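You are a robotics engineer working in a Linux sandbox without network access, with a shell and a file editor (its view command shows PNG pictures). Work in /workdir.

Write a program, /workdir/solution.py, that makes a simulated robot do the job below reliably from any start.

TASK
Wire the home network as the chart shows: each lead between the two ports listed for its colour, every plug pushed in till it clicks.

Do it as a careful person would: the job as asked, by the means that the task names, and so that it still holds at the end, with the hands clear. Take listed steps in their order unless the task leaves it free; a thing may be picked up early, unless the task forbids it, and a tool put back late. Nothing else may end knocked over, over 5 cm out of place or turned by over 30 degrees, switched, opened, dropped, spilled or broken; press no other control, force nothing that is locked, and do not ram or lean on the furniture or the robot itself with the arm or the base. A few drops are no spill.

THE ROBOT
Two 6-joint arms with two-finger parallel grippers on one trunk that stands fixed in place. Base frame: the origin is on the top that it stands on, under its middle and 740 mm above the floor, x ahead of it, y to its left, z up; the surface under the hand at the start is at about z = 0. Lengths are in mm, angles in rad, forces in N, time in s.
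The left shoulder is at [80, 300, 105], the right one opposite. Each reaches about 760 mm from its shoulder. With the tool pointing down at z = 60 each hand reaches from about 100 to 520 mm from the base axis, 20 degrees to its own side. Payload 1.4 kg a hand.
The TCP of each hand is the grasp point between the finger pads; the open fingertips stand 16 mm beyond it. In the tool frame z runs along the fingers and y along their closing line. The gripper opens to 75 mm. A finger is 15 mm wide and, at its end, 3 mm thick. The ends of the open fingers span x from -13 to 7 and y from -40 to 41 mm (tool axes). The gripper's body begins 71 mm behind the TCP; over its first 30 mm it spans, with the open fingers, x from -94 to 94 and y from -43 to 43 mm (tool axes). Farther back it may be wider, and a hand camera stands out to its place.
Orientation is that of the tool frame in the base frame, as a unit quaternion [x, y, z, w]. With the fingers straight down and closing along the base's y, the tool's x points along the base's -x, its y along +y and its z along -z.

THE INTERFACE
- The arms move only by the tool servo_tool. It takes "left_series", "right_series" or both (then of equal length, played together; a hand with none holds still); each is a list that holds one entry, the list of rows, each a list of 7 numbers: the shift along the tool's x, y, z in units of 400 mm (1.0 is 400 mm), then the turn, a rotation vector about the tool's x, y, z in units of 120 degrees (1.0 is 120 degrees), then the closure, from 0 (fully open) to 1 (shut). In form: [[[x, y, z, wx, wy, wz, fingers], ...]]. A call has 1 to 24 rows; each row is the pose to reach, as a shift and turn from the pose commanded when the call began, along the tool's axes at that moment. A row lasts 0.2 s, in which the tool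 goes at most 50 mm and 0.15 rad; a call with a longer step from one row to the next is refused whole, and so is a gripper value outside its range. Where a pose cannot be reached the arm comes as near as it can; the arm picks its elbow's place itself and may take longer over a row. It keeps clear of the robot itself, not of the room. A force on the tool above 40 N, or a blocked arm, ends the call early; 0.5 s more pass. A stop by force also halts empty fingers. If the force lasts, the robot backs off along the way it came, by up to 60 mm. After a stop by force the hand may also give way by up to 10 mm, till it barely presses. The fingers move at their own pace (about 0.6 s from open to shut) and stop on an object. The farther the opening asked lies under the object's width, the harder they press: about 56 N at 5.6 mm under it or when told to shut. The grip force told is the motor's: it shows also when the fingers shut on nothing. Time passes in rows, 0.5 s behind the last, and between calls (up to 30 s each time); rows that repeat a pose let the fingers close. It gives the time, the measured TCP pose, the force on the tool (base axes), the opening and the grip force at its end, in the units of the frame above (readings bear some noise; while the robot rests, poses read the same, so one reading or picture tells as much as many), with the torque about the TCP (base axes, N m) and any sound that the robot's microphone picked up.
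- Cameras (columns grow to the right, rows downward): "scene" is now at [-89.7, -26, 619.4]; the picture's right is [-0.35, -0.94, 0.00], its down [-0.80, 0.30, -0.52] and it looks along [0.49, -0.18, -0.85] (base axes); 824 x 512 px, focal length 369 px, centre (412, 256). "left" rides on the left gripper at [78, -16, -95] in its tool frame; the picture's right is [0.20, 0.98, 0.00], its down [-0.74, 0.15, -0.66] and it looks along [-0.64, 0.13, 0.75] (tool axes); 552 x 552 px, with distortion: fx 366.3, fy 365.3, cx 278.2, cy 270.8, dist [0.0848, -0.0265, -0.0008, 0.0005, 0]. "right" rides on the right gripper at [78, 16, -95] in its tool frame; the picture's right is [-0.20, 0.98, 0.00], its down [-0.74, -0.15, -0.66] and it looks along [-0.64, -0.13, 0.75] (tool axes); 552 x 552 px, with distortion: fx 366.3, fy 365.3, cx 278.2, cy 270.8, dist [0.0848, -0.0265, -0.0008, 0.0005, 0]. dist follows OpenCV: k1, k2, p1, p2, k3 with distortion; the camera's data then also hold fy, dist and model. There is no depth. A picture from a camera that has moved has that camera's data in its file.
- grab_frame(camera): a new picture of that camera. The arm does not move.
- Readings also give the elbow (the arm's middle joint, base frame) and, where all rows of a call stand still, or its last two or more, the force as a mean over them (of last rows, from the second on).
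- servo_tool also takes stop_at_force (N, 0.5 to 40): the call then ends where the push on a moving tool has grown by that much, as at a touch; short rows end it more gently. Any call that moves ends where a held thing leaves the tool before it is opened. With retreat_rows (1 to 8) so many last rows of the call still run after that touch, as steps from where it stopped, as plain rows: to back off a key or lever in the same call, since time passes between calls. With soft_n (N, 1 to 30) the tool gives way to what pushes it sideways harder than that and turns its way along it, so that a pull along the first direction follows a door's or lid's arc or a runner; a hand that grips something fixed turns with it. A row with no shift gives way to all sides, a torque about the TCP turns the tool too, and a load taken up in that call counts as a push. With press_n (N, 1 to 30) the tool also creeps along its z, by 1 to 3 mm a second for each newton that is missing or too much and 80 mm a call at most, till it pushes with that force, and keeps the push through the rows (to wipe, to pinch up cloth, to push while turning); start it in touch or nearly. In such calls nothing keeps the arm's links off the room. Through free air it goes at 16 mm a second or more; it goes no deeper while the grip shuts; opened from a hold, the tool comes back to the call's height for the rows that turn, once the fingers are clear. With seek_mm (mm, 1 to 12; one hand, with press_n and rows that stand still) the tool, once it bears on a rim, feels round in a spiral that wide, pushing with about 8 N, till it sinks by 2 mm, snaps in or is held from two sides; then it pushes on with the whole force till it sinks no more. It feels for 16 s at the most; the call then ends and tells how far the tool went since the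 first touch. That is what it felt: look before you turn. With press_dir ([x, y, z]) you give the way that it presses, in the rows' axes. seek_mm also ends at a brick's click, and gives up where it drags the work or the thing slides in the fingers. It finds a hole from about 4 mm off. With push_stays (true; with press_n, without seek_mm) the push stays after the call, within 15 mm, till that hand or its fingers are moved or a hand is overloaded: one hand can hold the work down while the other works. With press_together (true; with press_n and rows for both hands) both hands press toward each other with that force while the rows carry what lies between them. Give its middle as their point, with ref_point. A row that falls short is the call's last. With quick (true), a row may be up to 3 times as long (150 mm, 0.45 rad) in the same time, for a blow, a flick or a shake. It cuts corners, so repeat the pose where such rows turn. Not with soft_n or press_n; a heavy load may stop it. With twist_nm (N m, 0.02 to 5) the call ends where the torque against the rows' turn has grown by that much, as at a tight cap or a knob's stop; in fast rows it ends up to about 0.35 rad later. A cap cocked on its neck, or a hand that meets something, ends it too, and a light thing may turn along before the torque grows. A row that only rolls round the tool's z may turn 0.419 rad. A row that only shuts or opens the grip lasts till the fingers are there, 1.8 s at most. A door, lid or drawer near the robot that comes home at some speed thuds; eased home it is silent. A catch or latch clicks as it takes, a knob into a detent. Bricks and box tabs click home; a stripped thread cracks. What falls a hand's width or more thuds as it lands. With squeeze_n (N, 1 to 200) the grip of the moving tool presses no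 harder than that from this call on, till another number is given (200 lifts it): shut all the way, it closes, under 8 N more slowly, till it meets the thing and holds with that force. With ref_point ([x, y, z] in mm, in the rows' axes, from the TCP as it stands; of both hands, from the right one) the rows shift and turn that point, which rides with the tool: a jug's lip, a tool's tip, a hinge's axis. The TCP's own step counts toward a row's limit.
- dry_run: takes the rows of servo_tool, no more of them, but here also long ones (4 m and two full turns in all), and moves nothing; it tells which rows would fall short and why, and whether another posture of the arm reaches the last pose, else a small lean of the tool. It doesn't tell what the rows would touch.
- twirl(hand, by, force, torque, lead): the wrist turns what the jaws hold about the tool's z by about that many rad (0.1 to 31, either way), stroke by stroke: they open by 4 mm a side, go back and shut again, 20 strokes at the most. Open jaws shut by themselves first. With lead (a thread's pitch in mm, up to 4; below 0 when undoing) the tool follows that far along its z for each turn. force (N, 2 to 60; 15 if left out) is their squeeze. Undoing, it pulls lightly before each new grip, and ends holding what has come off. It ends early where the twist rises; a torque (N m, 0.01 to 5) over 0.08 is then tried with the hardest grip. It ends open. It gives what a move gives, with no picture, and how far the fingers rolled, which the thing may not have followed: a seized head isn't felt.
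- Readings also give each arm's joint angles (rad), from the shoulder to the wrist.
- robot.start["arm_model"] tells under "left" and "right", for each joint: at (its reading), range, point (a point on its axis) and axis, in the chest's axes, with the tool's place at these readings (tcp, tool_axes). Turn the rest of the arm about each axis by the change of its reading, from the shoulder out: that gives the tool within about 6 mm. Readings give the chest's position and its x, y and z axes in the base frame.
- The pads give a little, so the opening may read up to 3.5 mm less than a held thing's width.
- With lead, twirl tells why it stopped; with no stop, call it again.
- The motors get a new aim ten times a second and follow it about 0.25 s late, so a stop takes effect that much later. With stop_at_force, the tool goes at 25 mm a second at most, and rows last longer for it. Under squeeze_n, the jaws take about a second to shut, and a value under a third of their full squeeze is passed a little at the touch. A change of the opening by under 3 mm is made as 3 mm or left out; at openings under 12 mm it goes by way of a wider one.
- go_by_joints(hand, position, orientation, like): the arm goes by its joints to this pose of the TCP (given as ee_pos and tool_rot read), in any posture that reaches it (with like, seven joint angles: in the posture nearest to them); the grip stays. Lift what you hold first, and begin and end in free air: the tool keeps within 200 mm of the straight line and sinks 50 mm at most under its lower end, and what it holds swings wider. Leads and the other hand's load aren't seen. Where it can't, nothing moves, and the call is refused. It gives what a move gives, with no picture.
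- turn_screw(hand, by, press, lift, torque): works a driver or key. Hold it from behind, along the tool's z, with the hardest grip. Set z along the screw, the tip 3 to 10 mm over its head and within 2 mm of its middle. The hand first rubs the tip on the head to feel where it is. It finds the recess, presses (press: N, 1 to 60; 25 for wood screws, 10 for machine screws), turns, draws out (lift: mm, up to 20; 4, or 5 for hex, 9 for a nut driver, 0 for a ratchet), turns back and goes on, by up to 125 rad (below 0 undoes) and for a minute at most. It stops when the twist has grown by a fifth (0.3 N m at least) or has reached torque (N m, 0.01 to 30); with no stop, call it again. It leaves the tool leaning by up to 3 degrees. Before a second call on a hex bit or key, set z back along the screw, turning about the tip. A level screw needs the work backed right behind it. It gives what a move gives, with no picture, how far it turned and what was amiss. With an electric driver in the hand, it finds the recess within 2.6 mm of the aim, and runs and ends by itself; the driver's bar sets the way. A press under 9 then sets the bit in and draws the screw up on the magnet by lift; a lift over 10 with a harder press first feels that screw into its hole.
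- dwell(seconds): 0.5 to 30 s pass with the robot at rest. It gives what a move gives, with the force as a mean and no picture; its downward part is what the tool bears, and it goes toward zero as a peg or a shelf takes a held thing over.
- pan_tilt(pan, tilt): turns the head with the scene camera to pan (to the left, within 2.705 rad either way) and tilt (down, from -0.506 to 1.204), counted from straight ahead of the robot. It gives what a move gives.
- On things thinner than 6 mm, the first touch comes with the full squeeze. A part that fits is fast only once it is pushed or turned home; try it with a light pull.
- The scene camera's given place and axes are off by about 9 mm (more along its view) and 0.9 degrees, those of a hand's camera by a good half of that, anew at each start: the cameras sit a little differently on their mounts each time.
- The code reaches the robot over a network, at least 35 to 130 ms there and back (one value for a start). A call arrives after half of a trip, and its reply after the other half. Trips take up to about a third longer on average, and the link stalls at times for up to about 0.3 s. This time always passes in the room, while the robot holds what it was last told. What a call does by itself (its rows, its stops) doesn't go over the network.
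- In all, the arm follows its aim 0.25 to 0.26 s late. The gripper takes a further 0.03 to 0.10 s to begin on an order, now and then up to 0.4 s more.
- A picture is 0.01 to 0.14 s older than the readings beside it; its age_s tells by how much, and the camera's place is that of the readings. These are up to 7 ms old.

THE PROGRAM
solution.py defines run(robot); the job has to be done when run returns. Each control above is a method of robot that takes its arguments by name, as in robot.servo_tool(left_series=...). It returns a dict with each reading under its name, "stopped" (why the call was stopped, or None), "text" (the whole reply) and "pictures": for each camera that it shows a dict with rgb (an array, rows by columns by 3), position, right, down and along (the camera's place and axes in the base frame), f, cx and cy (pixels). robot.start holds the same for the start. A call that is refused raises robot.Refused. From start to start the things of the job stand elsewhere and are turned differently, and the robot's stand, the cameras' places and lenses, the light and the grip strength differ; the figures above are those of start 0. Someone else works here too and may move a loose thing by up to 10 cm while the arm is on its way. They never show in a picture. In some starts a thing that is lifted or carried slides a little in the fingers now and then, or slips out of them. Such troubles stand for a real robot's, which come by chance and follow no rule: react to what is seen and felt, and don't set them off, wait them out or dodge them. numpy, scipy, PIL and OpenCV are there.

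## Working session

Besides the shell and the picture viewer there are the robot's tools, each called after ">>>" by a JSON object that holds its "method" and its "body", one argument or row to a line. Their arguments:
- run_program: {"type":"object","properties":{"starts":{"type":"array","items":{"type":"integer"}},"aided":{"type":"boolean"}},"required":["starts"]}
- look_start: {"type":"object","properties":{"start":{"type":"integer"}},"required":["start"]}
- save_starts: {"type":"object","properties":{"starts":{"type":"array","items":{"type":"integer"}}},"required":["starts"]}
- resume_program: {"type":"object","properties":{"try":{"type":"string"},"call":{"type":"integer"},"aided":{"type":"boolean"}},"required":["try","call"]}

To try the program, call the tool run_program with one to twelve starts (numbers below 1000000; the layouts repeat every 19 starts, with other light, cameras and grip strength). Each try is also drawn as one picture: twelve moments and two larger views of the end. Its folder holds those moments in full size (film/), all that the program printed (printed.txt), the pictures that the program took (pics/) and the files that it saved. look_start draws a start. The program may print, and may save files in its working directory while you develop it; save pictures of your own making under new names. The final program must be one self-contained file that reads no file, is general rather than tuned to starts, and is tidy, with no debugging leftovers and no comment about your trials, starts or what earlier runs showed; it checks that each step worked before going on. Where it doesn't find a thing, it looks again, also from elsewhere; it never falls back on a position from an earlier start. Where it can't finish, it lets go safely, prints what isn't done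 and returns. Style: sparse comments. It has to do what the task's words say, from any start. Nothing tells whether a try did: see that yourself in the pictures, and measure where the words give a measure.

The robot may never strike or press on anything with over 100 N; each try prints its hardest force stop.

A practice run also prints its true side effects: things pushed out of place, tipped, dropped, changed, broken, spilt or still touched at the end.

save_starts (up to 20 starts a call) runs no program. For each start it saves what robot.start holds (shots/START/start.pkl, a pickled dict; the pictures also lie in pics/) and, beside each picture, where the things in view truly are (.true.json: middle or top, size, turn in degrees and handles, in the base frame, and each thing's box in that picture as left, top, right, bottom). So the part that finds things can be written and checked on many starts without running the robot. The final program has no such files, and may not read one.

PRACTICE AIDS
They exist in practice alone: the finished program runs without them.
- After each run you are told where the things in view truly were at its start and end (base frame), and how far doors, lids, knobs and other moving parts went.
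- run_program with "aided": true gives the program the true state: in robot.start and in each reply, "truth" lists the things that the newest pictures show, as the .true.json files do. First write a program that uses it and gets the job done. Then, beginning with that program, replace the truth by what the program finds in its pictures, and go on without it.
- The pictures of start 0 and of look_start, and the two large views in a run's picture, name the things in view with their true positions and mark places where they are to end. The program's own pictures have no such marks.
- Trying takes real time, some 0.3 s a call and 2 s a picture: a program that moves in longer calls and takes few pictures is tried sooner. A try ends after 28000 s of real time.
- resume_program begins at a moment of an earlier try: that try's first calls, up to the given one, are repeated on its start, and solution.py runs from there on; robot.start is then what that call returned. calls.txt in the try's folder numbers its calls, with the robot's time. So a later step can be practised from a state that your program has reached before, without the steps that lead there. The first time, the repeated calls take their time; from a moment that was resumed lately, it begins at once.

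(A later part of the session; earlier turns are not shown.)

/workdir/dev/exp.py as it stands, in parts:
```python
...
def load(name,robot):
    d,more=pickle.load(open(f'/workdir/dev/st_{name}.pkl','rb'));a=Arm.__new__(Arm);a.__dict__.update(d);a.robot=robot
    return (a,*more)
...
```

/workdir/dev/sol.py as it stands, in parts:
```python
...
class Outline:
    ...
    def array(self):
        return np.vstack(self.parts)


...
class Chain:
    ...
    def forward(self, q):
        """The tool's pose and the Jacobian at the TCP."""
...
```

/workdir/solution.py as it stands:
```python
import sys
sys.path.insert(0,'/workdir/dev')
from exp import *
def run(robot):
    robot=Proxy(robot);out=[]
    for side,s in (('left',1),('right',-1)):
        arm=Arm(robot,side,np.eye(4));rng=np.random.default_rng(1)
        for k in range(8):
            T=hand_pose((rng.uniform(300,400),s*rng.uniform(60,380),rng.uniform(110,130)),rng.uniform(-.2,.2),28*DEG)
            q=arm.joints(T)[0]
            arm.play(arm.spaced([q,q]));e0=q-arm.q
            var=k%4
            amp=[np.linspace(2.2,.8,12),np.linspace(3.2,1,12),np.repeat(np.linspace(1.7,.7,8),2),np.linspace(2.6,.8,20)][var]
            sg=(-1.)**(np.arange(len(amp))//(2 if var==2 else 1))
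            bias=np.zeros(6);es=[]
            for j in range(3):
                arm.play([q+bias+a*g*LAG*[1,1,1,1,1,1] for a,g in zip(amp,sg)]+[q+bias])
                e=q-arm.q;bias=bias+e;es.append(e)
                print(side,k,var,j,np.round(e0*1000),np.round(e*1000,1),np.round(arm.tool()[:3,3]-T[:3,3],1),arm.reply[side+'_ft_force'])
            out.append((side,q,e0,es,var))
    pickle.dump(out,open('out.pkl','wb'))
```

>>> {"method": "run_program", "body": {
  "starts": [0,1,2,3]
}}

```text
start 0: the program crashed; ended at 2 s after 2 calls; force stops 0; side effects: none; picture: runs/016_start0/film.png
truly, at the start (base frame, mm): red patch lead middle [334.0, 148.0, 3.0]; red plug middle [429.0, 173.0, 6.0], turned -87.0 degrees; red plug middle [431.0, 133.0, 6.0], turned -87.0 degrees; yellow patch lead middle [327.0, 272.0, 3.0]; yellow plug middle [419.0, 305.0, 6.0], turned -83.0 degrees; yellow plug middle [424.0, 265.0, 6.0], turned -83.0 degrees; green patch lead middle [349.0, -147.0, 3.0]; green plug middle [441.0, -82.0, 6.0], turned -65.0 degrees; green plug middle [458.0, -118.0, 6.0], turned -65.0 degrees; orange patch lead middle [284.0, 70.0, 3.0]; orange plug middle [396.0, 84.0, 6.0], turned -93.0 degrees; orange plug middle [394.0, 44.0, 6.0], turned -93.0 degrees; blue patch lead middle [275.0, 3.0, 3.0]; blue plug middle [388.0, 8.0, 6.0], turned -98.0 degrees; blue plug middle [383.0, -32.0, 6.0], turned -98.0 degrees; pink patch lead middle [210.0, -282.0, 3.0]
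truly, at the end (base frame, mm): red patch lead middle [334.0, 148.0, 3.0]; red plug middle [429.0, 173.0, 6.0], turned -87.0 degrees; red plug middle [431.0, 133.0, 6.0], turned -87.0 degrees; yellow patch lead middle [327.0, 272.0, 3.0]; yellow plug middle [419.0, 305.0, 6.0], turned -83.0 degrees; yellow plug middle [424.0, 265.0, 6.0], turned -83.0 degrees; green patch lead middle [349.0, -147.0, 3.0]; green plug middle [441.0, -82.0, 6.0], turned -65.0 degrees; green plug middle [458.0, -118.0, 6.0], turned -65.0 degrees; orange patch lead middle [284.0, 70.0, 3.0]; orange plug middle [396.0, 84.0, 6.0], turned -93.0 degrees; orange plug middle [394.0, 44.0, 6.0], turned -93.0 degrees; blue patch lead middle [275.0, 3.0, 3.0]; blue plug middle [388.0, 8.0, 6.0], turned -98.0 degrees; blue plug middle [383.0, -32.0, 6.0], turned -98.0 degrees; pink patch lead middle [210.0, -282.0, 3.0]
Traceback (most recent call last):
  File "solution.py", line 17, in run
    arm.play([q+bias+a*g*LAG*[1,1,1,1,1,1] for a,g in zip(amp,sg)]+[q+bias])
    ~~~~~~~~^^^^^^^^^^^^^^^^^^^^^^^^^^^^^^^^^^^^^^^^^^^^^^^^^^^^^^^^^^^^^^^^
  File "/workdir/dev/sol.py", line 691, in play
    self.note(self.robot.servo_tool(**{self.side + "_series": [rows]}, **options))
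              ~~~~~~~~~~~~~~~~~~~~~^^^^^^^^^^^^^^^^^^^^^^^^^^^^^^^^^^^^^^^^^^^^^^
  File "/workdir/dev/trace_.py", line 12, in call
    s.calls+=1; r=fn(**kw); s.last=r
                  ~~^^^^^^
Refused: row 2 steps farther than a row can; nothing moved

start 1: the program crashed; ended at 2 s after 2 calls; force stops 0; side effects: none; picture: runs/016_start1/film.png
truly, at the start (base frame, mm): red patch lead middle [249.0, 241.0, 5.0]; red plug middle [344.0, 231.0, 6.0], turned -109.0 degrees; red plug middle [338.0, 194.0, 6.0], turned -108.0 degrees; yellow patch lead middle [263.0, 292.0, 5.0]; yellow plug middle [360.0, 320.0, 6.0], turned -84.0 degrees; yellow plug middle [358.0, 282.0, 6.0], turned -83.0 degrees; green patch lead middle [160.0, 8.0, 3.0]; green plug middle [268.0, -23.0, 6.0], turned -115.0 degrees; green plug middle [251.0, -59.0, 6.0], turned -116.0 degrees; orange patch lead middle [210.0, 140.0, 3.0]; orange plug middle [322.0, 152.0, 6.0], turned -94.0 degrees; orange plug middle [319.0, 112.0, 6.0], turned -94.0 degrees; blue patch lead middle [184.0, 38.0, 7.0]; blue plug middle [291.0, 73.0, 6.0], turned -82.0 degrees; blue plug middle [297.0, 35.0, 7.0], turned -83.0 degrees; pink patch lead middle [236.0, -245.0, 3.0]
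truly, at the end (base frame, mm): red patch lead middle [249.0, 241.0, 5.0]; red plug middle [344.0, 231.0, 6.0], turned -109.0 degrees; red plug middle [338.0, 194.0, 6.0], turned -108.0 degrees; yellow patch lead middle [263.0, 292.0, 5.0]; yellow plug middle [360.0, 320.0, 6.0], turned -84.0 degrees; yellow plug middle [358.0, 282.0, 6.0], turned -83.0 degrees; green patch lead middle [160.0, 8.0, 3.0]; green plug middle [268.0, -23.0, 6.0], turned -115.0 degrees; green plug middle [251.0, -59.0, 6.0], turned -116.0 degrees; orange patch lead middle [210.0, 140.0, 3.0]; orange plug middle [322.0, 152.0, 6.0], turned -94.0 degrees; orange plug middle [319.0, 112.0, 6.0], turned -94.0 degrees; blue patch lead middle [184.0, 38.0, 7.0]; blue plug middle [291.0, 73.0, 6.0], turned -82.0 degrees; blue plug middle [297.0, 35.0, 7.0], turned -83.0 degrees; pink patch lead middle [236.0, -245.0, 3.0]
Traceback (most recent call last):
  File "solution.py", line 17, in run
    arm.play([q+bias+a*g*LAG*[1,1,1,1,1,1] for a,g in zip(amp,sg)]+[q+bias])
    ~~~~~~~~^^^^^^^^^^^^^^^^^^^^^^^^^^^^^^^^^^^^^^^^^^^^^^^^^^^^^^^^^^^^^^^^
  File "/workdir/dev/sol.py", line 691, in play
    self.note(self.robot.servo_tool(**{self.side + "_series": [rows]}, **options))
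              ~~~~~~~~~~~~~~~~~~~~~^^^^^^^^^^^^^^^^^^^^^^^^^^^^^^^^^^^^^^^^^^^^^^
  File "/workdir/dev/trace_.py", line 12, in call
    s.calls+=1; r=fn(**kw); s.last=r
                  ~~^^^^^^
Refused: row 2 steps farther than a row can; nothing moved

start 2: the program crashed; ended at 2 s after 2 calls; force stops 0; side effects: none; picture: runs/016_start2/film.png
truly, at the start (base frame, mm): red patch lead middle [260.0, 237.0, 5.0]; red plug middle [348.0, 284.0, 6.0], turned -73.0 degrees; red plug middle [357.0, 244.0, 6.0], turned -74.0 degrees; yellow patch lead middle [190.0, 345.0, 3.0]; yellow plug middle [288.0, 353.0, 6.0], turned -97.0 degrees; yellow plug middle [283.0, 313.0, 6.0], turned -97.0 degrees; green patch lead middle [214.0, 1.0, 3.0]; green plug middle [323.0, 31.0, 6.0], turned -86.0 degrees; green plug middle [325.0, -15.0, 6.0], turned -87.0 degrees; orange patch lead middle [246.0, 184.0, 5.0]; orange plug middle [356.0, 201.0, 6.0], turned -92.0 degrees; orange plug middle [358.0, 160.0, 6.0], turned -91.0 degrees; blue patch lead middle [290.0, 38.0, 4.0]; blue plug middle [408.0, 34.0, 6.0], turned -100.0 degrees; blue plug middle [387.0, -11.0, 6.0], turned -102.0 degrees; pink patch lead middle [200.0, -230.0, 3.0]
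truly, at the end (base frame, mm): red patch lead middle [260.0, 237.0, 5.0]; red plug middle [348.0, 284.0, 6.0], turned -73.0 degrees; red plug middle [357.0, 244.0, 6.0], turned -74.0 degrees; yellow patch lead middle [190.0, 345.0, 3.0]; yellow plug middle [288.0, 353.0, 6.0], turned -97.0 degrees; yellow plug middle [283.0, 313.0, 6.0], turned -97.0 degrees; green patch lead middle [214.0, 1.0, 3.0]; green plug middle [323.0, 31.0, 6.0], turned -86.0 degrees; green plug middle [325.0, -15.0, 6.0], turned -87.0 degrees; orange patch lead middle [246.0, 184.0, 5.0]; orange plug middle [356.0, 201.0, 6.0], turned -92.0 degrees; orange plug middle [358.0, 160.0, 6.0], turned -91.0 degrees; blue patch lead middle [290.0, 38.0, 4.0]; blue plug middle [408.0, 34.0, 6.0], turned -100.0 degrees; blue plug middle [387.0, -11.0, 6.0], turned -102.0 degrees; pink patch lead middle [200.0, -230.0, 3.0]
Traceback (most recent call last):
  File "solution.py", line 17, in run
    arm.play([q+bias+a*g*LAG*[1,1,1,1,1,1] for a,g in zip(amp,sg)]+[q+bias])
    ~~~~~~~~^^^^^^^^^^^^^^^^^^^^^^^^^^^^^^^^^^^^^^^^^^^^^^^^^^^^^^^^^^^^^^^^
  File "/workdir/dev/sol.py", line 691, in play
    self.note(self.robot.servo_tool(**{self.side + "_series": [rows]}, **options))
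              ~~~~~~~~~~~~~~~~~~~~~^^^^^^^^^^^^^^^^^^^^^^^^^^^^^^^^^^^^^^^^^^^^^^
  File "/workdir/dev/trace_.py", line 12, in call
    s.calls+=1; r=fn(**kw); s.last=r
                  ~~^^^^^^
Refused: row 2 steps farther than a row can; nothing moved

start 3: the program crashed; ended at 2 s after 2 calls; force stops 0; side effects: none; picture: runs/016_start3/film.png
truly, at the start (base frame, mm): red patch lead middle [300.0, 239.0, 3.0]; red plug middle [397.0, 226.0, 6.0], turned -110.0 degrees; red plug middle [384.0, 188.0, 6.0], turned -110.0 degrees; yellow patch lead middle [298.0, 328.0, 3.0]; yellow plug middle [395.0, 312.0, 6.0], turned -111.0 degrees; yellow plug middle [380.0, 275.0, 6.0], turned -111.0 degrees; green patch lead middle [272.0, -71.0, 3.0]; green plug middle [380.0, -38.0, 6.0], turned -83.0 degrees; green plug middle [385.0, -78.0, 6.0], turned -83.0 degrees; orange patch lead middle [337.0, 143.0, 4.0]; orange plug middle [447.0, 154.0, 7.0], turned 102.0 degrees; orange plug middle [443.0, 126.0, 6.0], turned 73.0 degrees; blue patch lead middle [349.0, 57.0, 3.0]; blue plug middle [457.0, 35.0, 6.0], turned -111.0 degrees; blue plug middle [452.0, 10.0, 6.0], turned -107.0 degrees; pink patch lead middle [213.0, -183.0, 3.0]
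truly, at the end (base frame, mm): red patch lead middle [300.0, 239.0, 3.0]; red plug middle [397.0, 226.0, 6.0], turned -110.0 degrees; red plug middle [384.0, 188.0, 6.0], turned -110.0 degrees; yellow patch lead middle [298.0, 328.0, 3.0]; yellow plug middle [395.0, 312.0, 6.0], turned -111.0 degrees; yellow plug middle [380.0, 275.0, 6.0], turned -111.0 degrees; green patch lead middle [272.0, -71.0, 3.0]; green plug middle [380.0, -38.0, 6.0], turned -83.0 degrees; green plug middle [385.0, -78.0, 6.0], turned -83.0 degrees; orange patch lead middle [337.0, 143.0, 4.0]; orange plug middle [447.0, 154.0, 7.0], turned 102.0 degrees; orange plug middle [443.0, 126.0, 6.0], turned 73.0 degrees; blue patch lead middle [349.0, 57.0, 3.0]; blue plug middle [457.0, 35.0, 6.0], turned -111.0 degrees; blue plug middle [452.0, 10.0, 6.0], turned -107.0 degrees; pink patch lead middle [213.0, -183.0, 3.0]
Traceback (most recent call last):
  File "solution.py", line 17, in run
    arm.play([q+bias+a*g*LAG*[1,1,1,1,1,1] for a,g in zip(amp,sg)]+[q+bias])
    ~~~~~~~~^^^^^^^^^^^^^^^^^^^^^^^^^^^^^^^^^^^^^^^^^^^^^^^^^^^^^^^^^^^^^^^^
  File "/workdir/dev/sol.py", line 691, in play
    self.note(self.robot.servo_tool(**{self.side + "_series": [rows]}, **options))
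              ~~~~~~~~~~~~~~~~~~~~~^^^^^^^^^^^^^^^^^^^^^^^^^^^^^^^^^^^^^^^^^^^^^^
  File "/workdir/dev/trace_.py", line 12, in call
    s.calls+=1; r=fn(**kw); s.last=r
                  ~~^^^^^^
Refused: row 2 steps farther than a row can; nothing moved
```

```bash
cd /workdir; ls -la --time-style=full-iso runs/01[6-9]*/ | grep -E "runs|out.pkl|solution|film.png"; cat runs/016*/printed.txt
```

```text
runs/016_start0/:
-rw-r--r--  1 agent agent 1040452 1970-01-01 00:00:00.000000000 +0000 film.png
-rw-r--r--  1 agent agent    1089 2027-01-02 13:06:16.043734575 +0000 solution.py
runs/016_start1/:
-rw-r--r--  1 agent agent  987762 1970-01-01 00:00:00.000000000 +0000 film.png
-rw-r--r--  1 agent agent    1089 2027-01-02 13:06:15.738379270 +0000 solution.py
runs/016_start2/:
-rw-r--r--  1 agent agent 1032325 1970-01-01 00:00:00.000000000 +0000 film.png
-rw-r--r--  1 agent agent    1089 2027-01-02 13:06:15.640421584 +0000 solution.py
runs/016_start3/:
-rw-r--r--  1 agent agent  993212 1970-01-01 00:00:00.000000000 +0000 film.png
-rw-r--r--  1 agent agent    1089 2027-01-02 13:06:15.042259523 +0000 solution.py
Traceback (most recent call last):
  File "solution.py", line 17, in run
    arm.play([q+bias+a*g*LAG*[1,1,1,1,1,1] for a,g in zip(amp,sg)]+[q+bias])
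    ~~~~~~~~^^^^^^^^^^^^^^^^^^^^^^^^^^^^^^^^^^^^^^^^^^^^^^^^^^^^^^^^^^^^^^^^
  File "/workdir/dev/sol.py", line 691, in play
    self.note(self.robot.servo_tool(**{self.side + "_series": [rows]}, **options))
              ~~~~~~~~~~~~~~~~~~~~~^^^^^^^^^^^^^^^^^^^^^^^^^^^^^^^^^^^^^^^^^^^^^^
  File "/workdir/dev/trace_.py", line 12, in call
    s.calls+=1; r=fn(**kw); s.last=r
                  ~~^^^^^^
Refused: row 2 steps farther than a row can; nothing moved
Traceback (most recent call last):
  File "solution.py", line 17, in run
    arm.play([q+bias+a*g*LAG*[1,1,1,1,1,1] for a,g in zip(amp,sg)]+[q+bias])
    ~~~~~~~~^^^^^^^^^^^^^^^^^^^^^^^^^^^^^^^^^^^^^^^^^^^^^^^^^^^^^^^^^^^^^^^^
  File "/workdir/dev/sol.py", line 691, in play
    self.note(self.robot.servo_tool(**{self.side + "_series": [rows]}, **options))
              ~~~~~~~~~~~~~~~~~~~~~^^^^^^^^^^^^^^^^^^^^^^^^^^^^^^^^^^^^^^^^^^^^^^
  File "/workdir/dev/trace_.py", line 12, in call
    s.calls+=1; r=fn(**kw); s.last=r
                  ~~^^^^^^
Refused: row 2 steps farther than a row can; nothing moved
Traceback (most recent call last):
  File "solution.py", line 17, in run
    arm.play([q+bias+a*g*LAG*[1,1,1,1,1,1] for a,g in zip(amp,sg)]+[q+bias])
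    ~~~~~~~~^^^^^^^^^^^^^^^^^^^^^^^^^^^^^^^^^^^^^^^^^^^^^^^^^^^^^^^^^^^^^^^^
  File "/workdir/dev/sol.py", line 691, in play
    self.note(self.robot.servo_tool(**{self.side + "_series": [rows]}, **options))
              ~~~~~~~~~~~~~~~~~~~~~^^^^^^^^^^^^^^^^^^^^^^^^^^^^^^^^^^^^^^^^^^^^^^
  File "/workdir/dev/trace_.py", line 12, in call
    s.calls+=1; r=fn(**kw); s.last=r
                  ~~^^^^^^
Refused: row 2 steps farther than a row can; nothing moved
Traceback (most recent call last):
  File "solution.py", line 17, in run
    arm.play([q+bias+a*g*LAG*[1,1,1,1,1,1] for a,g in zip(amp,sg)]+[q+bias])
    ~~~~~~~~^^^^^^^^^^^^^^^^^^^^^^^^^^^^^^^^^^^^^^^^^^^^^^^^^^^^^^^^^^^^^^^^
  File "/workdir/dev/sol.py", line 691, in play
    self.note(self.robot.servo_tool(**{self.side + "_series": [rows]}, **options))
              ~~~~~~~~~~~~~~~~~~~~~^^^^^^^^^^^^^^^^^^^^^^^^^^^^^^^^^^^^^^^^^^^^^^
  File "/workdir/dev/trace_.py", line 12, in call
    s.calls+=1; r=fn(**kw); s.last=r
                  ~~^^^^^^
Refused: row 2 steps farther than a row can; nothing moved
```

```bash
cd /workdir; sed -i 's/LAG\*\[1,1,1,1,1,1\]/LAG*[1,1,-1,-1,1,1]/; s/arm.play(\[q+bias+a\*g\*LAG\*\[1,1,-1,-1,1,1\] for a,g in zip(amp,sg)\]+\[q+bias\])/arm.play(arm.spaced([q+bias+a*g*LAG*[1,1,-1,-1,1,1] for a,g in zip(amp,sg)]+[q+bias]))/; s/print(side,k/0 and print(side,k/' solution.py; echo "    print('clock',robot.last['clock'])" >> solution.py; grep -n spaced solution.py
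```

```text
11:            arm.play(arm.spaced([q,q]));e0=q-arm.q
17:                arm.play(arm.spaced([q+bias+a*g*LAG*[1,1,-1,-1,1,1] for a,g in zip(amp,sg)]+[q+bias]))
```

>>> {"method": "run_program", "body": {
  "starts": [0,1,2]
}}

```text
start 0: the program ran to its end; ended at 208 s after 64 calls; force stops 0; side effects: none; picture: runs/017_start0/film.png
truly, at the start (base frame, mm): red patch lead middle [334.0, 148.0, 3.0]; red plug middle [429.0, 173.0, 6.0], turned -87.0 degrees; red plug middle [431.0, 133.0, 6.0], turned -87.0 degrees; yellow patch lead middle [327.0, 272.0, 3.0]; yellow plug middle [419.0, 305.0, 6.0], turned -83.0 degrees; yellow plug middle [424.0, 265.0, 6.0], turned -83.0 degrees; green patch lead middle [349.0, -147.0, 3.0]; green plug middle [441.0, -82.0, 6.0], turned -65.0 degrees; green plug middle [458.0, -118.0, 6.0], turned -65.0 degrees; orange patch lead middle [284.0, 70.0, 3.0]; orange plug middle [396.0, 84.0, 6.0], turned -93.0 degrees; orange plug middle [394.0, 44.0, 6.0], turned -93.0 degrees; blue patch lead middle [275.0, 3.0, 3.0]; blue plug middle [388.0, 8.0, 6.0], turned -98.0 degrees; blue plug middle [383.0, -32.0, 6.0], turned -98.0 degrees; pink patch lead middle [210.0, -282.0, 3.0]
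truly, at the end (base frame, mm): red patch lead middle [334.0, 148.0, 3.0]; red plug middle [429.0, 173.0, 6.0], turned -87.0 degrees; red plug middle [431.0, 133.0, 6.0], turned -87.0 degrees; yellow patch lead middle [327.0, 272.0, 3.0]; yellow plug middle [419.0, 305.0, 6.0], turned -83.0 degrees; yellow plug middle [424.0, 265.0, 6.0], turned -83.0 degrees; green patch lead middle [349.0, -147.0, 3.0]; green plug middle [441.0, -82.0, 6.0], turned -65.0 degrees; green plug middle [458.0, -118.0, 6.0], turned -65.0 degrees; orange patch lead middle [284.0, 70.0, 3.0]; orange plug middle [396.0, 84.0, 6.0], turned -93.0 degrees; orange plug middle [394.0, 44.0, 6.0], turned -93.0 degrees; blue patch lead middle [275.0, 3.0, 3.0]; blue plug middle [388.0, 8.0, 6.0], turned -98.0 degrees; blue plug middle [383.0, -32.0, 6.0], turned -98.0 degrees; pink patch lead middle [210.0, -282.0, 3.0]
clock 207.8

start 1: the program ran to its end; ended at 209 s after 64 calls; force stops 0; side effects: none; picture: runs/017_start1/film.png
truly, at the start (base frame, mm): red patch lead middle [249.0, 241.0, 5.0]; red plug middle [344.0, 231.0, 6.0], turned -109.0 degrees; red plug middle [338.0, 194.0, 6.0], turned -108.0 degrees; yellow patch lead middle [263.0, 292.0, 5.0]; yellow plug middle [360.0, 320.0, 6.0], turned -84.0 degrees; yellow plug middle [358.0, 282.0, 6.0], turned -83.0 degrees; green patch lead middle [160.0, 8.0, 3.0]; green plug middle [268.0, -23.0, 6.0], turned -115.0 degrees; green plug middle [251.0, -59.0, 6.0], turned -116.0 degrees; orange patch lead middle [210.0, 140.0, 3.0]; orange plug middle [322.0, 152.0, 6.0], turned -94.0 degrees; orange plug middle [319.0, 112.0, 6.0], turned -94.0 degrees; blue patch lead middle [184.0, 38.0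, 7.0]; blue plug middle [291.0, 73.0, 6.0], turned -82.0 degrees; blue plug middle [297.0, 35.0, 7.0], turned -83.0 degrees; pink patch lead middle [236.0, -245.0, 3.0]
truly, at the end (base frame, mm): red patch lead middle [249.0, 241.0, 5.0]; red plug middle [344.0, 231.0, 6.0], turned -109.0 degrees; red plug middle [338.0, 194.0, 6.0], turned -108.0 degrees; yellow patch lead middle [263.0, 292.0, 5.0]; yellow plug middle [360.0, 320.0, 6.0], turned -84.0 degrees; yellow plug middle [358.0, 282.0, 6.0], turned -83.0 degrees; green patch lead middle [160.0, 8.0, 3.0]; green plug middle [268.0, -23.0, 6.0], turned -115.0 degrees; green plug middle [251.0, -59.0, 6.0], turned -116.0 degrees; orange patch lead middle [210.0, 140.0, 3.0]; orange plug middle [322.0, 152.0, 6.0], turned -94.0 degrees; orange plug middle [319.0, 112.0, 6.0], turned -94.0 degrees; blue patch lead middle [184.0, 38.0, 7.0]; blue plug middle [291.0, 73.0, 6.0], turned -82.0 degrees; blue plug middle [297.0, 35.0, 7.0], turned -83.0 degrees; pink patch lead middle [236.0, -245.0, 3.0]
clock 209.3

start 2: the program ran to its end; ended at 207 s after 64 calls; force stops 0; side effects: none; picture: runs/017_start2/film.png
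truly, at the start (base frame, mm): red patch lead middle [260.0, 237.0, 5.0]; red plug middle [348.0, 284.0, 6.0], turned -73.0 degrees; red plug middle [357.0, 244.0, 6.0], turned -74.0 degrees; yellow patch lead middle [190.0, 345.0, 3.0]; yellow plug middle [288.0, 353.0, 6.0], turned -97.0 degrees; yellow plug middle [283.0, 313.0, 6.0], turned -97.0 degrees; green patch lead middle [214.0, 1.0, 3.0]; green plug middle [323.0, 31.0, 6.0], turned -86.0 degrees; green plug middle [325.0, -15.0, 6.0], turned -87.0 degrees; orange patch lead middle [246.0, 184.0, 5.0]; orange plug middle [356.0, 201.0, 6.0], turned -92.0 degrees; orange plug middle [358.0, 160.0, 6.0], turned -91.0 degrees; blue patch lead middle [290.0, 38.0, 4.0]; blue plug middle [408.0, 34.0, 6.0], turned -100.0 degrees; blue plug middle [387.0, -11.0, 6.0], turned -102.0 degrees; pink patch lead middle [200.0, -230.0, 3.0]
truly, at the end (base frame, mm): red patch lead middle [260.0, 237.0, 5.0]; red plug middle [348.0, 284.0, 6.0], turned -73.0 degrees; red plug middle [357.0, 244.0, 6.0], turned -74.0 degrees; yellow patch lead middle [190.0, 345.0, 3.0]; yellow plug middle [288.0, 353.0, 6.0], turned -97.0 degrees; yellow plug middle [283.0, 313.0, 6.0], turned -97.0 degrees; green patch lead middle [214.0, 1.0, 3.0]; green plug middle [323.0, 31.0, 6.0], turned -86.0 degrees; green plug middle [325.0, -15.0, 6.0], turned -87.0 degrees; orange patch lead middle [246.0, 184.0, 5.0]; orange plug middle [356.0, 201.0, 6.0], turned -92.0 degrees; orange plug middle [358.0, 160.0, 6.0], turned -91.0 degrees; blue patch lead middle [290.0, 38.0, 4.0]; blue plug middle [408.0, 34.0, 6.0], turned -100.0 degrees; blue plug middle [387.0, -11.0, 6.0], turned -102.0 degrees; pink patch lead middle [200.0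, -230.0, 3.0]
clock 207.1
```

```bash
cd /workdir; cat > dev/an10.py <<'E'
from sol import *
import pickle,glob,sys
np.set_printoptions(precision=1,suppress=True,linewidth=200)
for d in sorted(glob.glob(f'/workdir/runs/{sys.argv[1]}*')):
    st=pickle.load(open(d+'/log.pkl','rb'))[2]
    for side,q,e0,es,var in pickle.load(open(d+'/out.pkl','rb')):
        c=Chain(st['arm_model'][side],np.array(st['chest position']));J=c.forward(q)[1]
        print(d[-1],side[0],var,np.round(e0*1000).astype(int),np.round(es[0]*1000).astype(int),np.round(es[1]*1000).astype(int),np.round(es[2]*1000).astype(int),np.array([np.linalg.norm(J[:3]@e) for e in [e0]+es]))
E
cd dev; python3 an10.py 017
```

```text
0 l 0 [ -4  -9  12 -24 -13  -3] [ 0  0  0 -2 -2  2] [ 0 -5  0  0 -1 -1] [-3  3  0  2  1 -3] [2.7 0.7 1.3 1.7]
0 l 1 [  1 -10 -22  10  17  15] [-2  0 -3  0 -1 -1] [ 1 -4  2  6  0 -1] [ 0 -3  1 -5  1  2] [9.9 1.3 1.9 1.2]
0 l 2 [ -2  13 -16   9  19   9] [-1 -6 -2  0  2  1] [-2  3  2 -3 -2 -3] [ 1  3 -2  2  0 -1] [4.3 3.  1.5 0.6]
0 l 3 [ -5  -8  21 -29 -21 -21] [-1  1  1 -3 -5 -3] [ 5 -5 -3  4  7  4] [-4  1  2 -2 -2 -3] [3.3 0.7 2.  1. ]
0 l 0 [  8  16 -11  11  18  17] [ 0 -3 -9  3  3 -3] [ 0  0  2  0 -1 -1] [-2  2  2  2 -4 -1] [1.2 3.8 1.  1.7]
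0 l 1 [  8  18 -28  18  20  16] [-1 -7 -2  0  1 -1] [-1  4  5 -1 -1  1] [-1  6 -7 -2 -1 -3] [4.1 2.9 2.8 2.1]
0 l 2 [ -3  -9   5 -18 -21 -20] [-2 -1 -9 -1 -2 -2] [ 1 -3  4  1  0  0] [ 0  6  2 -1  0  1] [4.1 3.9 1.4 2.5]
0 l 3 [ -2  -8  16   8 -16 -15] [-3  3 -2  1 -6 -4] [ 2 -3 -2 -1  4  3] [ 2 -5  0  1  0 -2] [6.9 0.5 1.6 1.4]
0 r 0 [ -7 -15  22 -26 -19 -14] [-1 -2  4 -3 -4 -2] [-2  2 -6  3  0  0] [ 2 -4 -4  3  2  1] [1.3 0.7 1.4 2.1]
0 r 1 [  7 -11 -16  11  23  23] [ 2 -5 -2  2  4  5] [-4  4  1 -2 -5 -7] [-1 -3 -6  3 -1 -2] [7.9 1.9 1.5 2.6]
0 r 2 [ -5   9 -20  17  12   9] [-1 -5 -3  4  2 -3] [ 3  3 -3 -1  2  4] [-2 -3  1 -4 -3 -2] [4.5 2.6 1.5 1.3]
0 r 3 [  8  -8  19 -27 -14  -7] [ 0  1 -1 -4 -3  1] [ 0 -5  0  5 -1 -1] [ 2 -1  4 -3  3  3] [5.  1.3 1.5 0.8]
0 r 0 [  0  11 -22  16  19  20] [ 3 -2 -7  4  2  2] [-1 -1  1 -3  0 -1] [-3  2  3  0 -4 -3] [4.8 2.7 0.7 1.8]
0 r 1 [ -8  13 -23  -6 -14 -17] [ 0 -3 -1  1  0 -3] [ 0  7 -3  1  0  1] [ 0 -8  1 -2  0 -1] [8.  1.5 1.7 2.4]
0 r 2 [  1 -17  10  -8 -15  -9] [ 4 -3 -4  4  1  3] [-5  4 -2 -4 -1 -2] [1 0 3 1 1 0] [3.8 2.4 2.1 1.5]
0 r 3 [  2 -18  17   8 -12  -9] [ 1 -2 -3  2  0 -2] [ 2  2 -2  2  2  3] [-5 -1  2 -4 -3 -2] [6.9 1.3 0.2 1. ]
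1 l 0 [-10 -15  15 -20  -5 -15] [ 0 -5  2 -2 -3 -3] [-1  2 -2  1 -1  0] [ 0  0 -2  3  2  0] [2.9 0.8 0.4 0.6]
1 l 1 [  3 -13 -19  12  10  13] [-1 -1 -6  1  2  4] [-4 -5  1  4 -3 -3] [ 4  2 -2 -5  3 -3] [9.2 2.3 1.7 2. ]
1 l 2 [ -2   7 -12  11  18  16] [-1 -4 -5 -3  0 -1] [-2  0  5 -2  1 -3] [ 3  2 -4  8  0  2] [3.5 3.5 2.1 1.5]
1 l 3 [-10 -15  20 -22 -19 -23] [-2  1 -1 -4 -3 -5] [ 2 -1  0  2  2  0] [-3 -5 -1  5 -4  0] [1.4 1.3 0.4 1.5]
1 l 0 [ -5   4 -12  15  17  11] [-1 -5 -6  5 -1  0] [ 1  4  3 -1  3 -1] [ 0  1 -2 -2 -1 -1] [4.3 2.9 2.  1. ]
1 l 1 [  4  14 -24  18  16  15] [-4 -3 -2 -3  1  1] [ 4  0 -5  4 -1 -4] [-1  3 -1 -2  1 -3] [3.2 2.6 2.  1.1]
1 l 2 [ -8 -15   6 -11 -21 -28] [-2  3 -4 -1  0 -6] [ 1 -6  2 -1 -2  1] [ 2  1 -1 -2  4  5] [3.6 1.8 1.4 0.6]
1 l 3 [  7  -5   2  15 -10  -7] [-1  0 -3  5 -4 -2] [ 1  0  4 -1  1  0] [-1 -2 -4 -1 -2 -2] [5.2 0.9 1.3 2.3]
1 r 0 [-11 -15  13 -17 -20 -20] [-3 -3  1 -1 -3 -4] [ 0  0 -5  2  0  0] [ 0 -1 -4  3  0  0] [2.1 0.8 1.7 1.6]
1 r 1 [  5 -16 -17  18  24  26] [-6 -5 -3  3 -1 -4] [ 3  1  0 -6  1  0] [ 1 -1  3  6 -1  2] [8.9 2.6 1.9 2.6]
1 r 2 [  2   4 -12  17  16  14] [ 1 -4  4  2  4  0] [ -1  -1 -12   4  -3  -2] [ 0  3  9 -7  2  5] [2.4 1.5 4.2 3.3]
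1 r 3 [  0 -17  19 -17 -13 -15] [-1  0 -2 -2 -1 -3] [-3 -1 -2  6 -1 -3] [ 4 -1  3  2  4  4] [1.8 1.4 1.2 1.6]
1 r 0 [  2  10 -27  20  22  20] [  1   3 -14   5   7   4] [-1 -5  3  1 -4  0] [-4  1  8 -2 -4 -3] [5.9 4.2 1.2 3.1]
1 r 1 [ -4  19 -29  -5  -9 -12] [-4 -1 -6  2  0 -5] [ 5  3 -6  5  1  3] [ 0 -7 13 -6  1  2] [9.  2.8 1.8 2.6]
1 r 2 [ -6 -18  17 -14 -15 -14] [-2 -3  1 -4  3 -2] [ 3  0 -1  3 -1  1] [-4  4 -5  0 -3 -2] [1.7 1.6 1.5 1.6]
1 r 3 [ -3 -18  15  14 -13 -14] [ 0 -3  1  6 -2 -4] [-2  6 -4 -1  2  0] [ 2 -1  0 -3  2  1] [7.2 1.6 1.4 0.9]
2 l 0 [ -6  -7  14 -23 -11 -14] [-4 -2  0 -4 -1 -3] [ 4 -2  0  4  1 -1] [-1 -1  0  3 -4  0] [2.1 1.6 1.3 0.8]
2 l 1 [  4 -12 -21  18  14  16] [ 0  0 -5  5  0  1] [-2  0  2  0  0 -3] [ 4 -1  1 -2  2  1] [9.1 1.3 1.1 1.1]
2 l 2 [  4  16 -29  24  17  23] [-2 -3 -6  2 -1  2] [ 2 -1  3  2  5  2] [-2  0 -2 -3 -4 -5] [3.5 3.  1.1 1.2]
2 l 3 [ -4  -6  10 -18 -16 -16] [ 0 -3 -2  2  1 -4] [-1 -1  0  0 -2  0] [ 0 -1  0  2  3  3] [1.9 1.2 0.3 0.5]
2 l 0 [ -1  12 -20  17  12  15] [ -2  -2 -10   7  -1   4] [ 0 -2  7  0  1  2] [ 1  1  4 -2 -1  0] [3.  3.2 2.6 1.4]
2 l 1 [  3   8 -13  15  12  16] [-2 -6  0  2  0  1] [ 1 -1  2  0  0 -1] [ 2  4 -9  0  2 -1] [1.1 1.8 0.9 2.7]
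2 l 2 [  3 -22  15 -17 -13 -18] [ 3 -3 -4  2  1 -4] [-2 -3  7 -4  1  1] [ 0  0 -7  2  0  3] [4.  2.4 1.7 2.6]
2 l 3 [  0 -11   9  19 -14 -15] [-2 -4 -1  4 -3 -3] [-1  2 -1  0  2  1] [ 1 -2  1  0  1  1] [6.9 1.3 0.5 0.5]
2 r 0 [ -7 -14  16 -21 -19 -18] [-2 -5  6 -3 -4 -7] [ 1  2 -5  5  2  0] [ 1  1 -5  4  2  3] [1.4 0.9 0.6 1. ]
2 r 1 [  2 -15 -13  12  20  26] [ 1 -2 -1  2  2  2] [-1  0 -3  0 -1 -2] [ 1  2  2 -2  0 -2] [7.6 0.8 1.3 0.9]
2 r 2 [  3  14 -22  17  21  16] [ 2 -4 -1  2  4  0] [-3  1 -4 -4 -5 -2] [2 1 5 0 5 2] [2.9 1.7 2.2 2.3]
2 r 3 [ -6 -11  20 -24 -17 -21] [-3 -2  3 -2 -3 -9] [ 3 -1 -4  5  3  5] [-1  1 -1 -1  1  3] [2.1 0.6 1.3 0.6]
2 r 0 [  6  10 -20  16  24  25] [ 2 -2 -3  7  4  4] [-1 -3 -1 -3 -2 -3] [-2  1  2 -1  0 -3] [3.9 1.5 1.5 1.4]
2 r 1 [ -6  12 -16 -13 -13 -18] [ 0 -5 -1 -1  3 -6] [-1  2  1  1 -3  2] [ 1 -3 -1  2  1 -1] [7.5 2.1 1.2 1.1]
2 r 2 [  1 -17   9  -8 -11 -14] [ 1 -3 -3  0  2  0] [-1  3  0  2 -1  0] [ 2 -5  1 -3 -2  0] [3.5 2.3 1.2 1.9]
2 r 3 [ -5 -14  13  11 -15 -20] [-3 -3 -3  4 -2 -7] [ 3  2 -2 -1  1  1] [-2 -3  0  0 -1  0] [6.1 1.5 1.  0.7]
```

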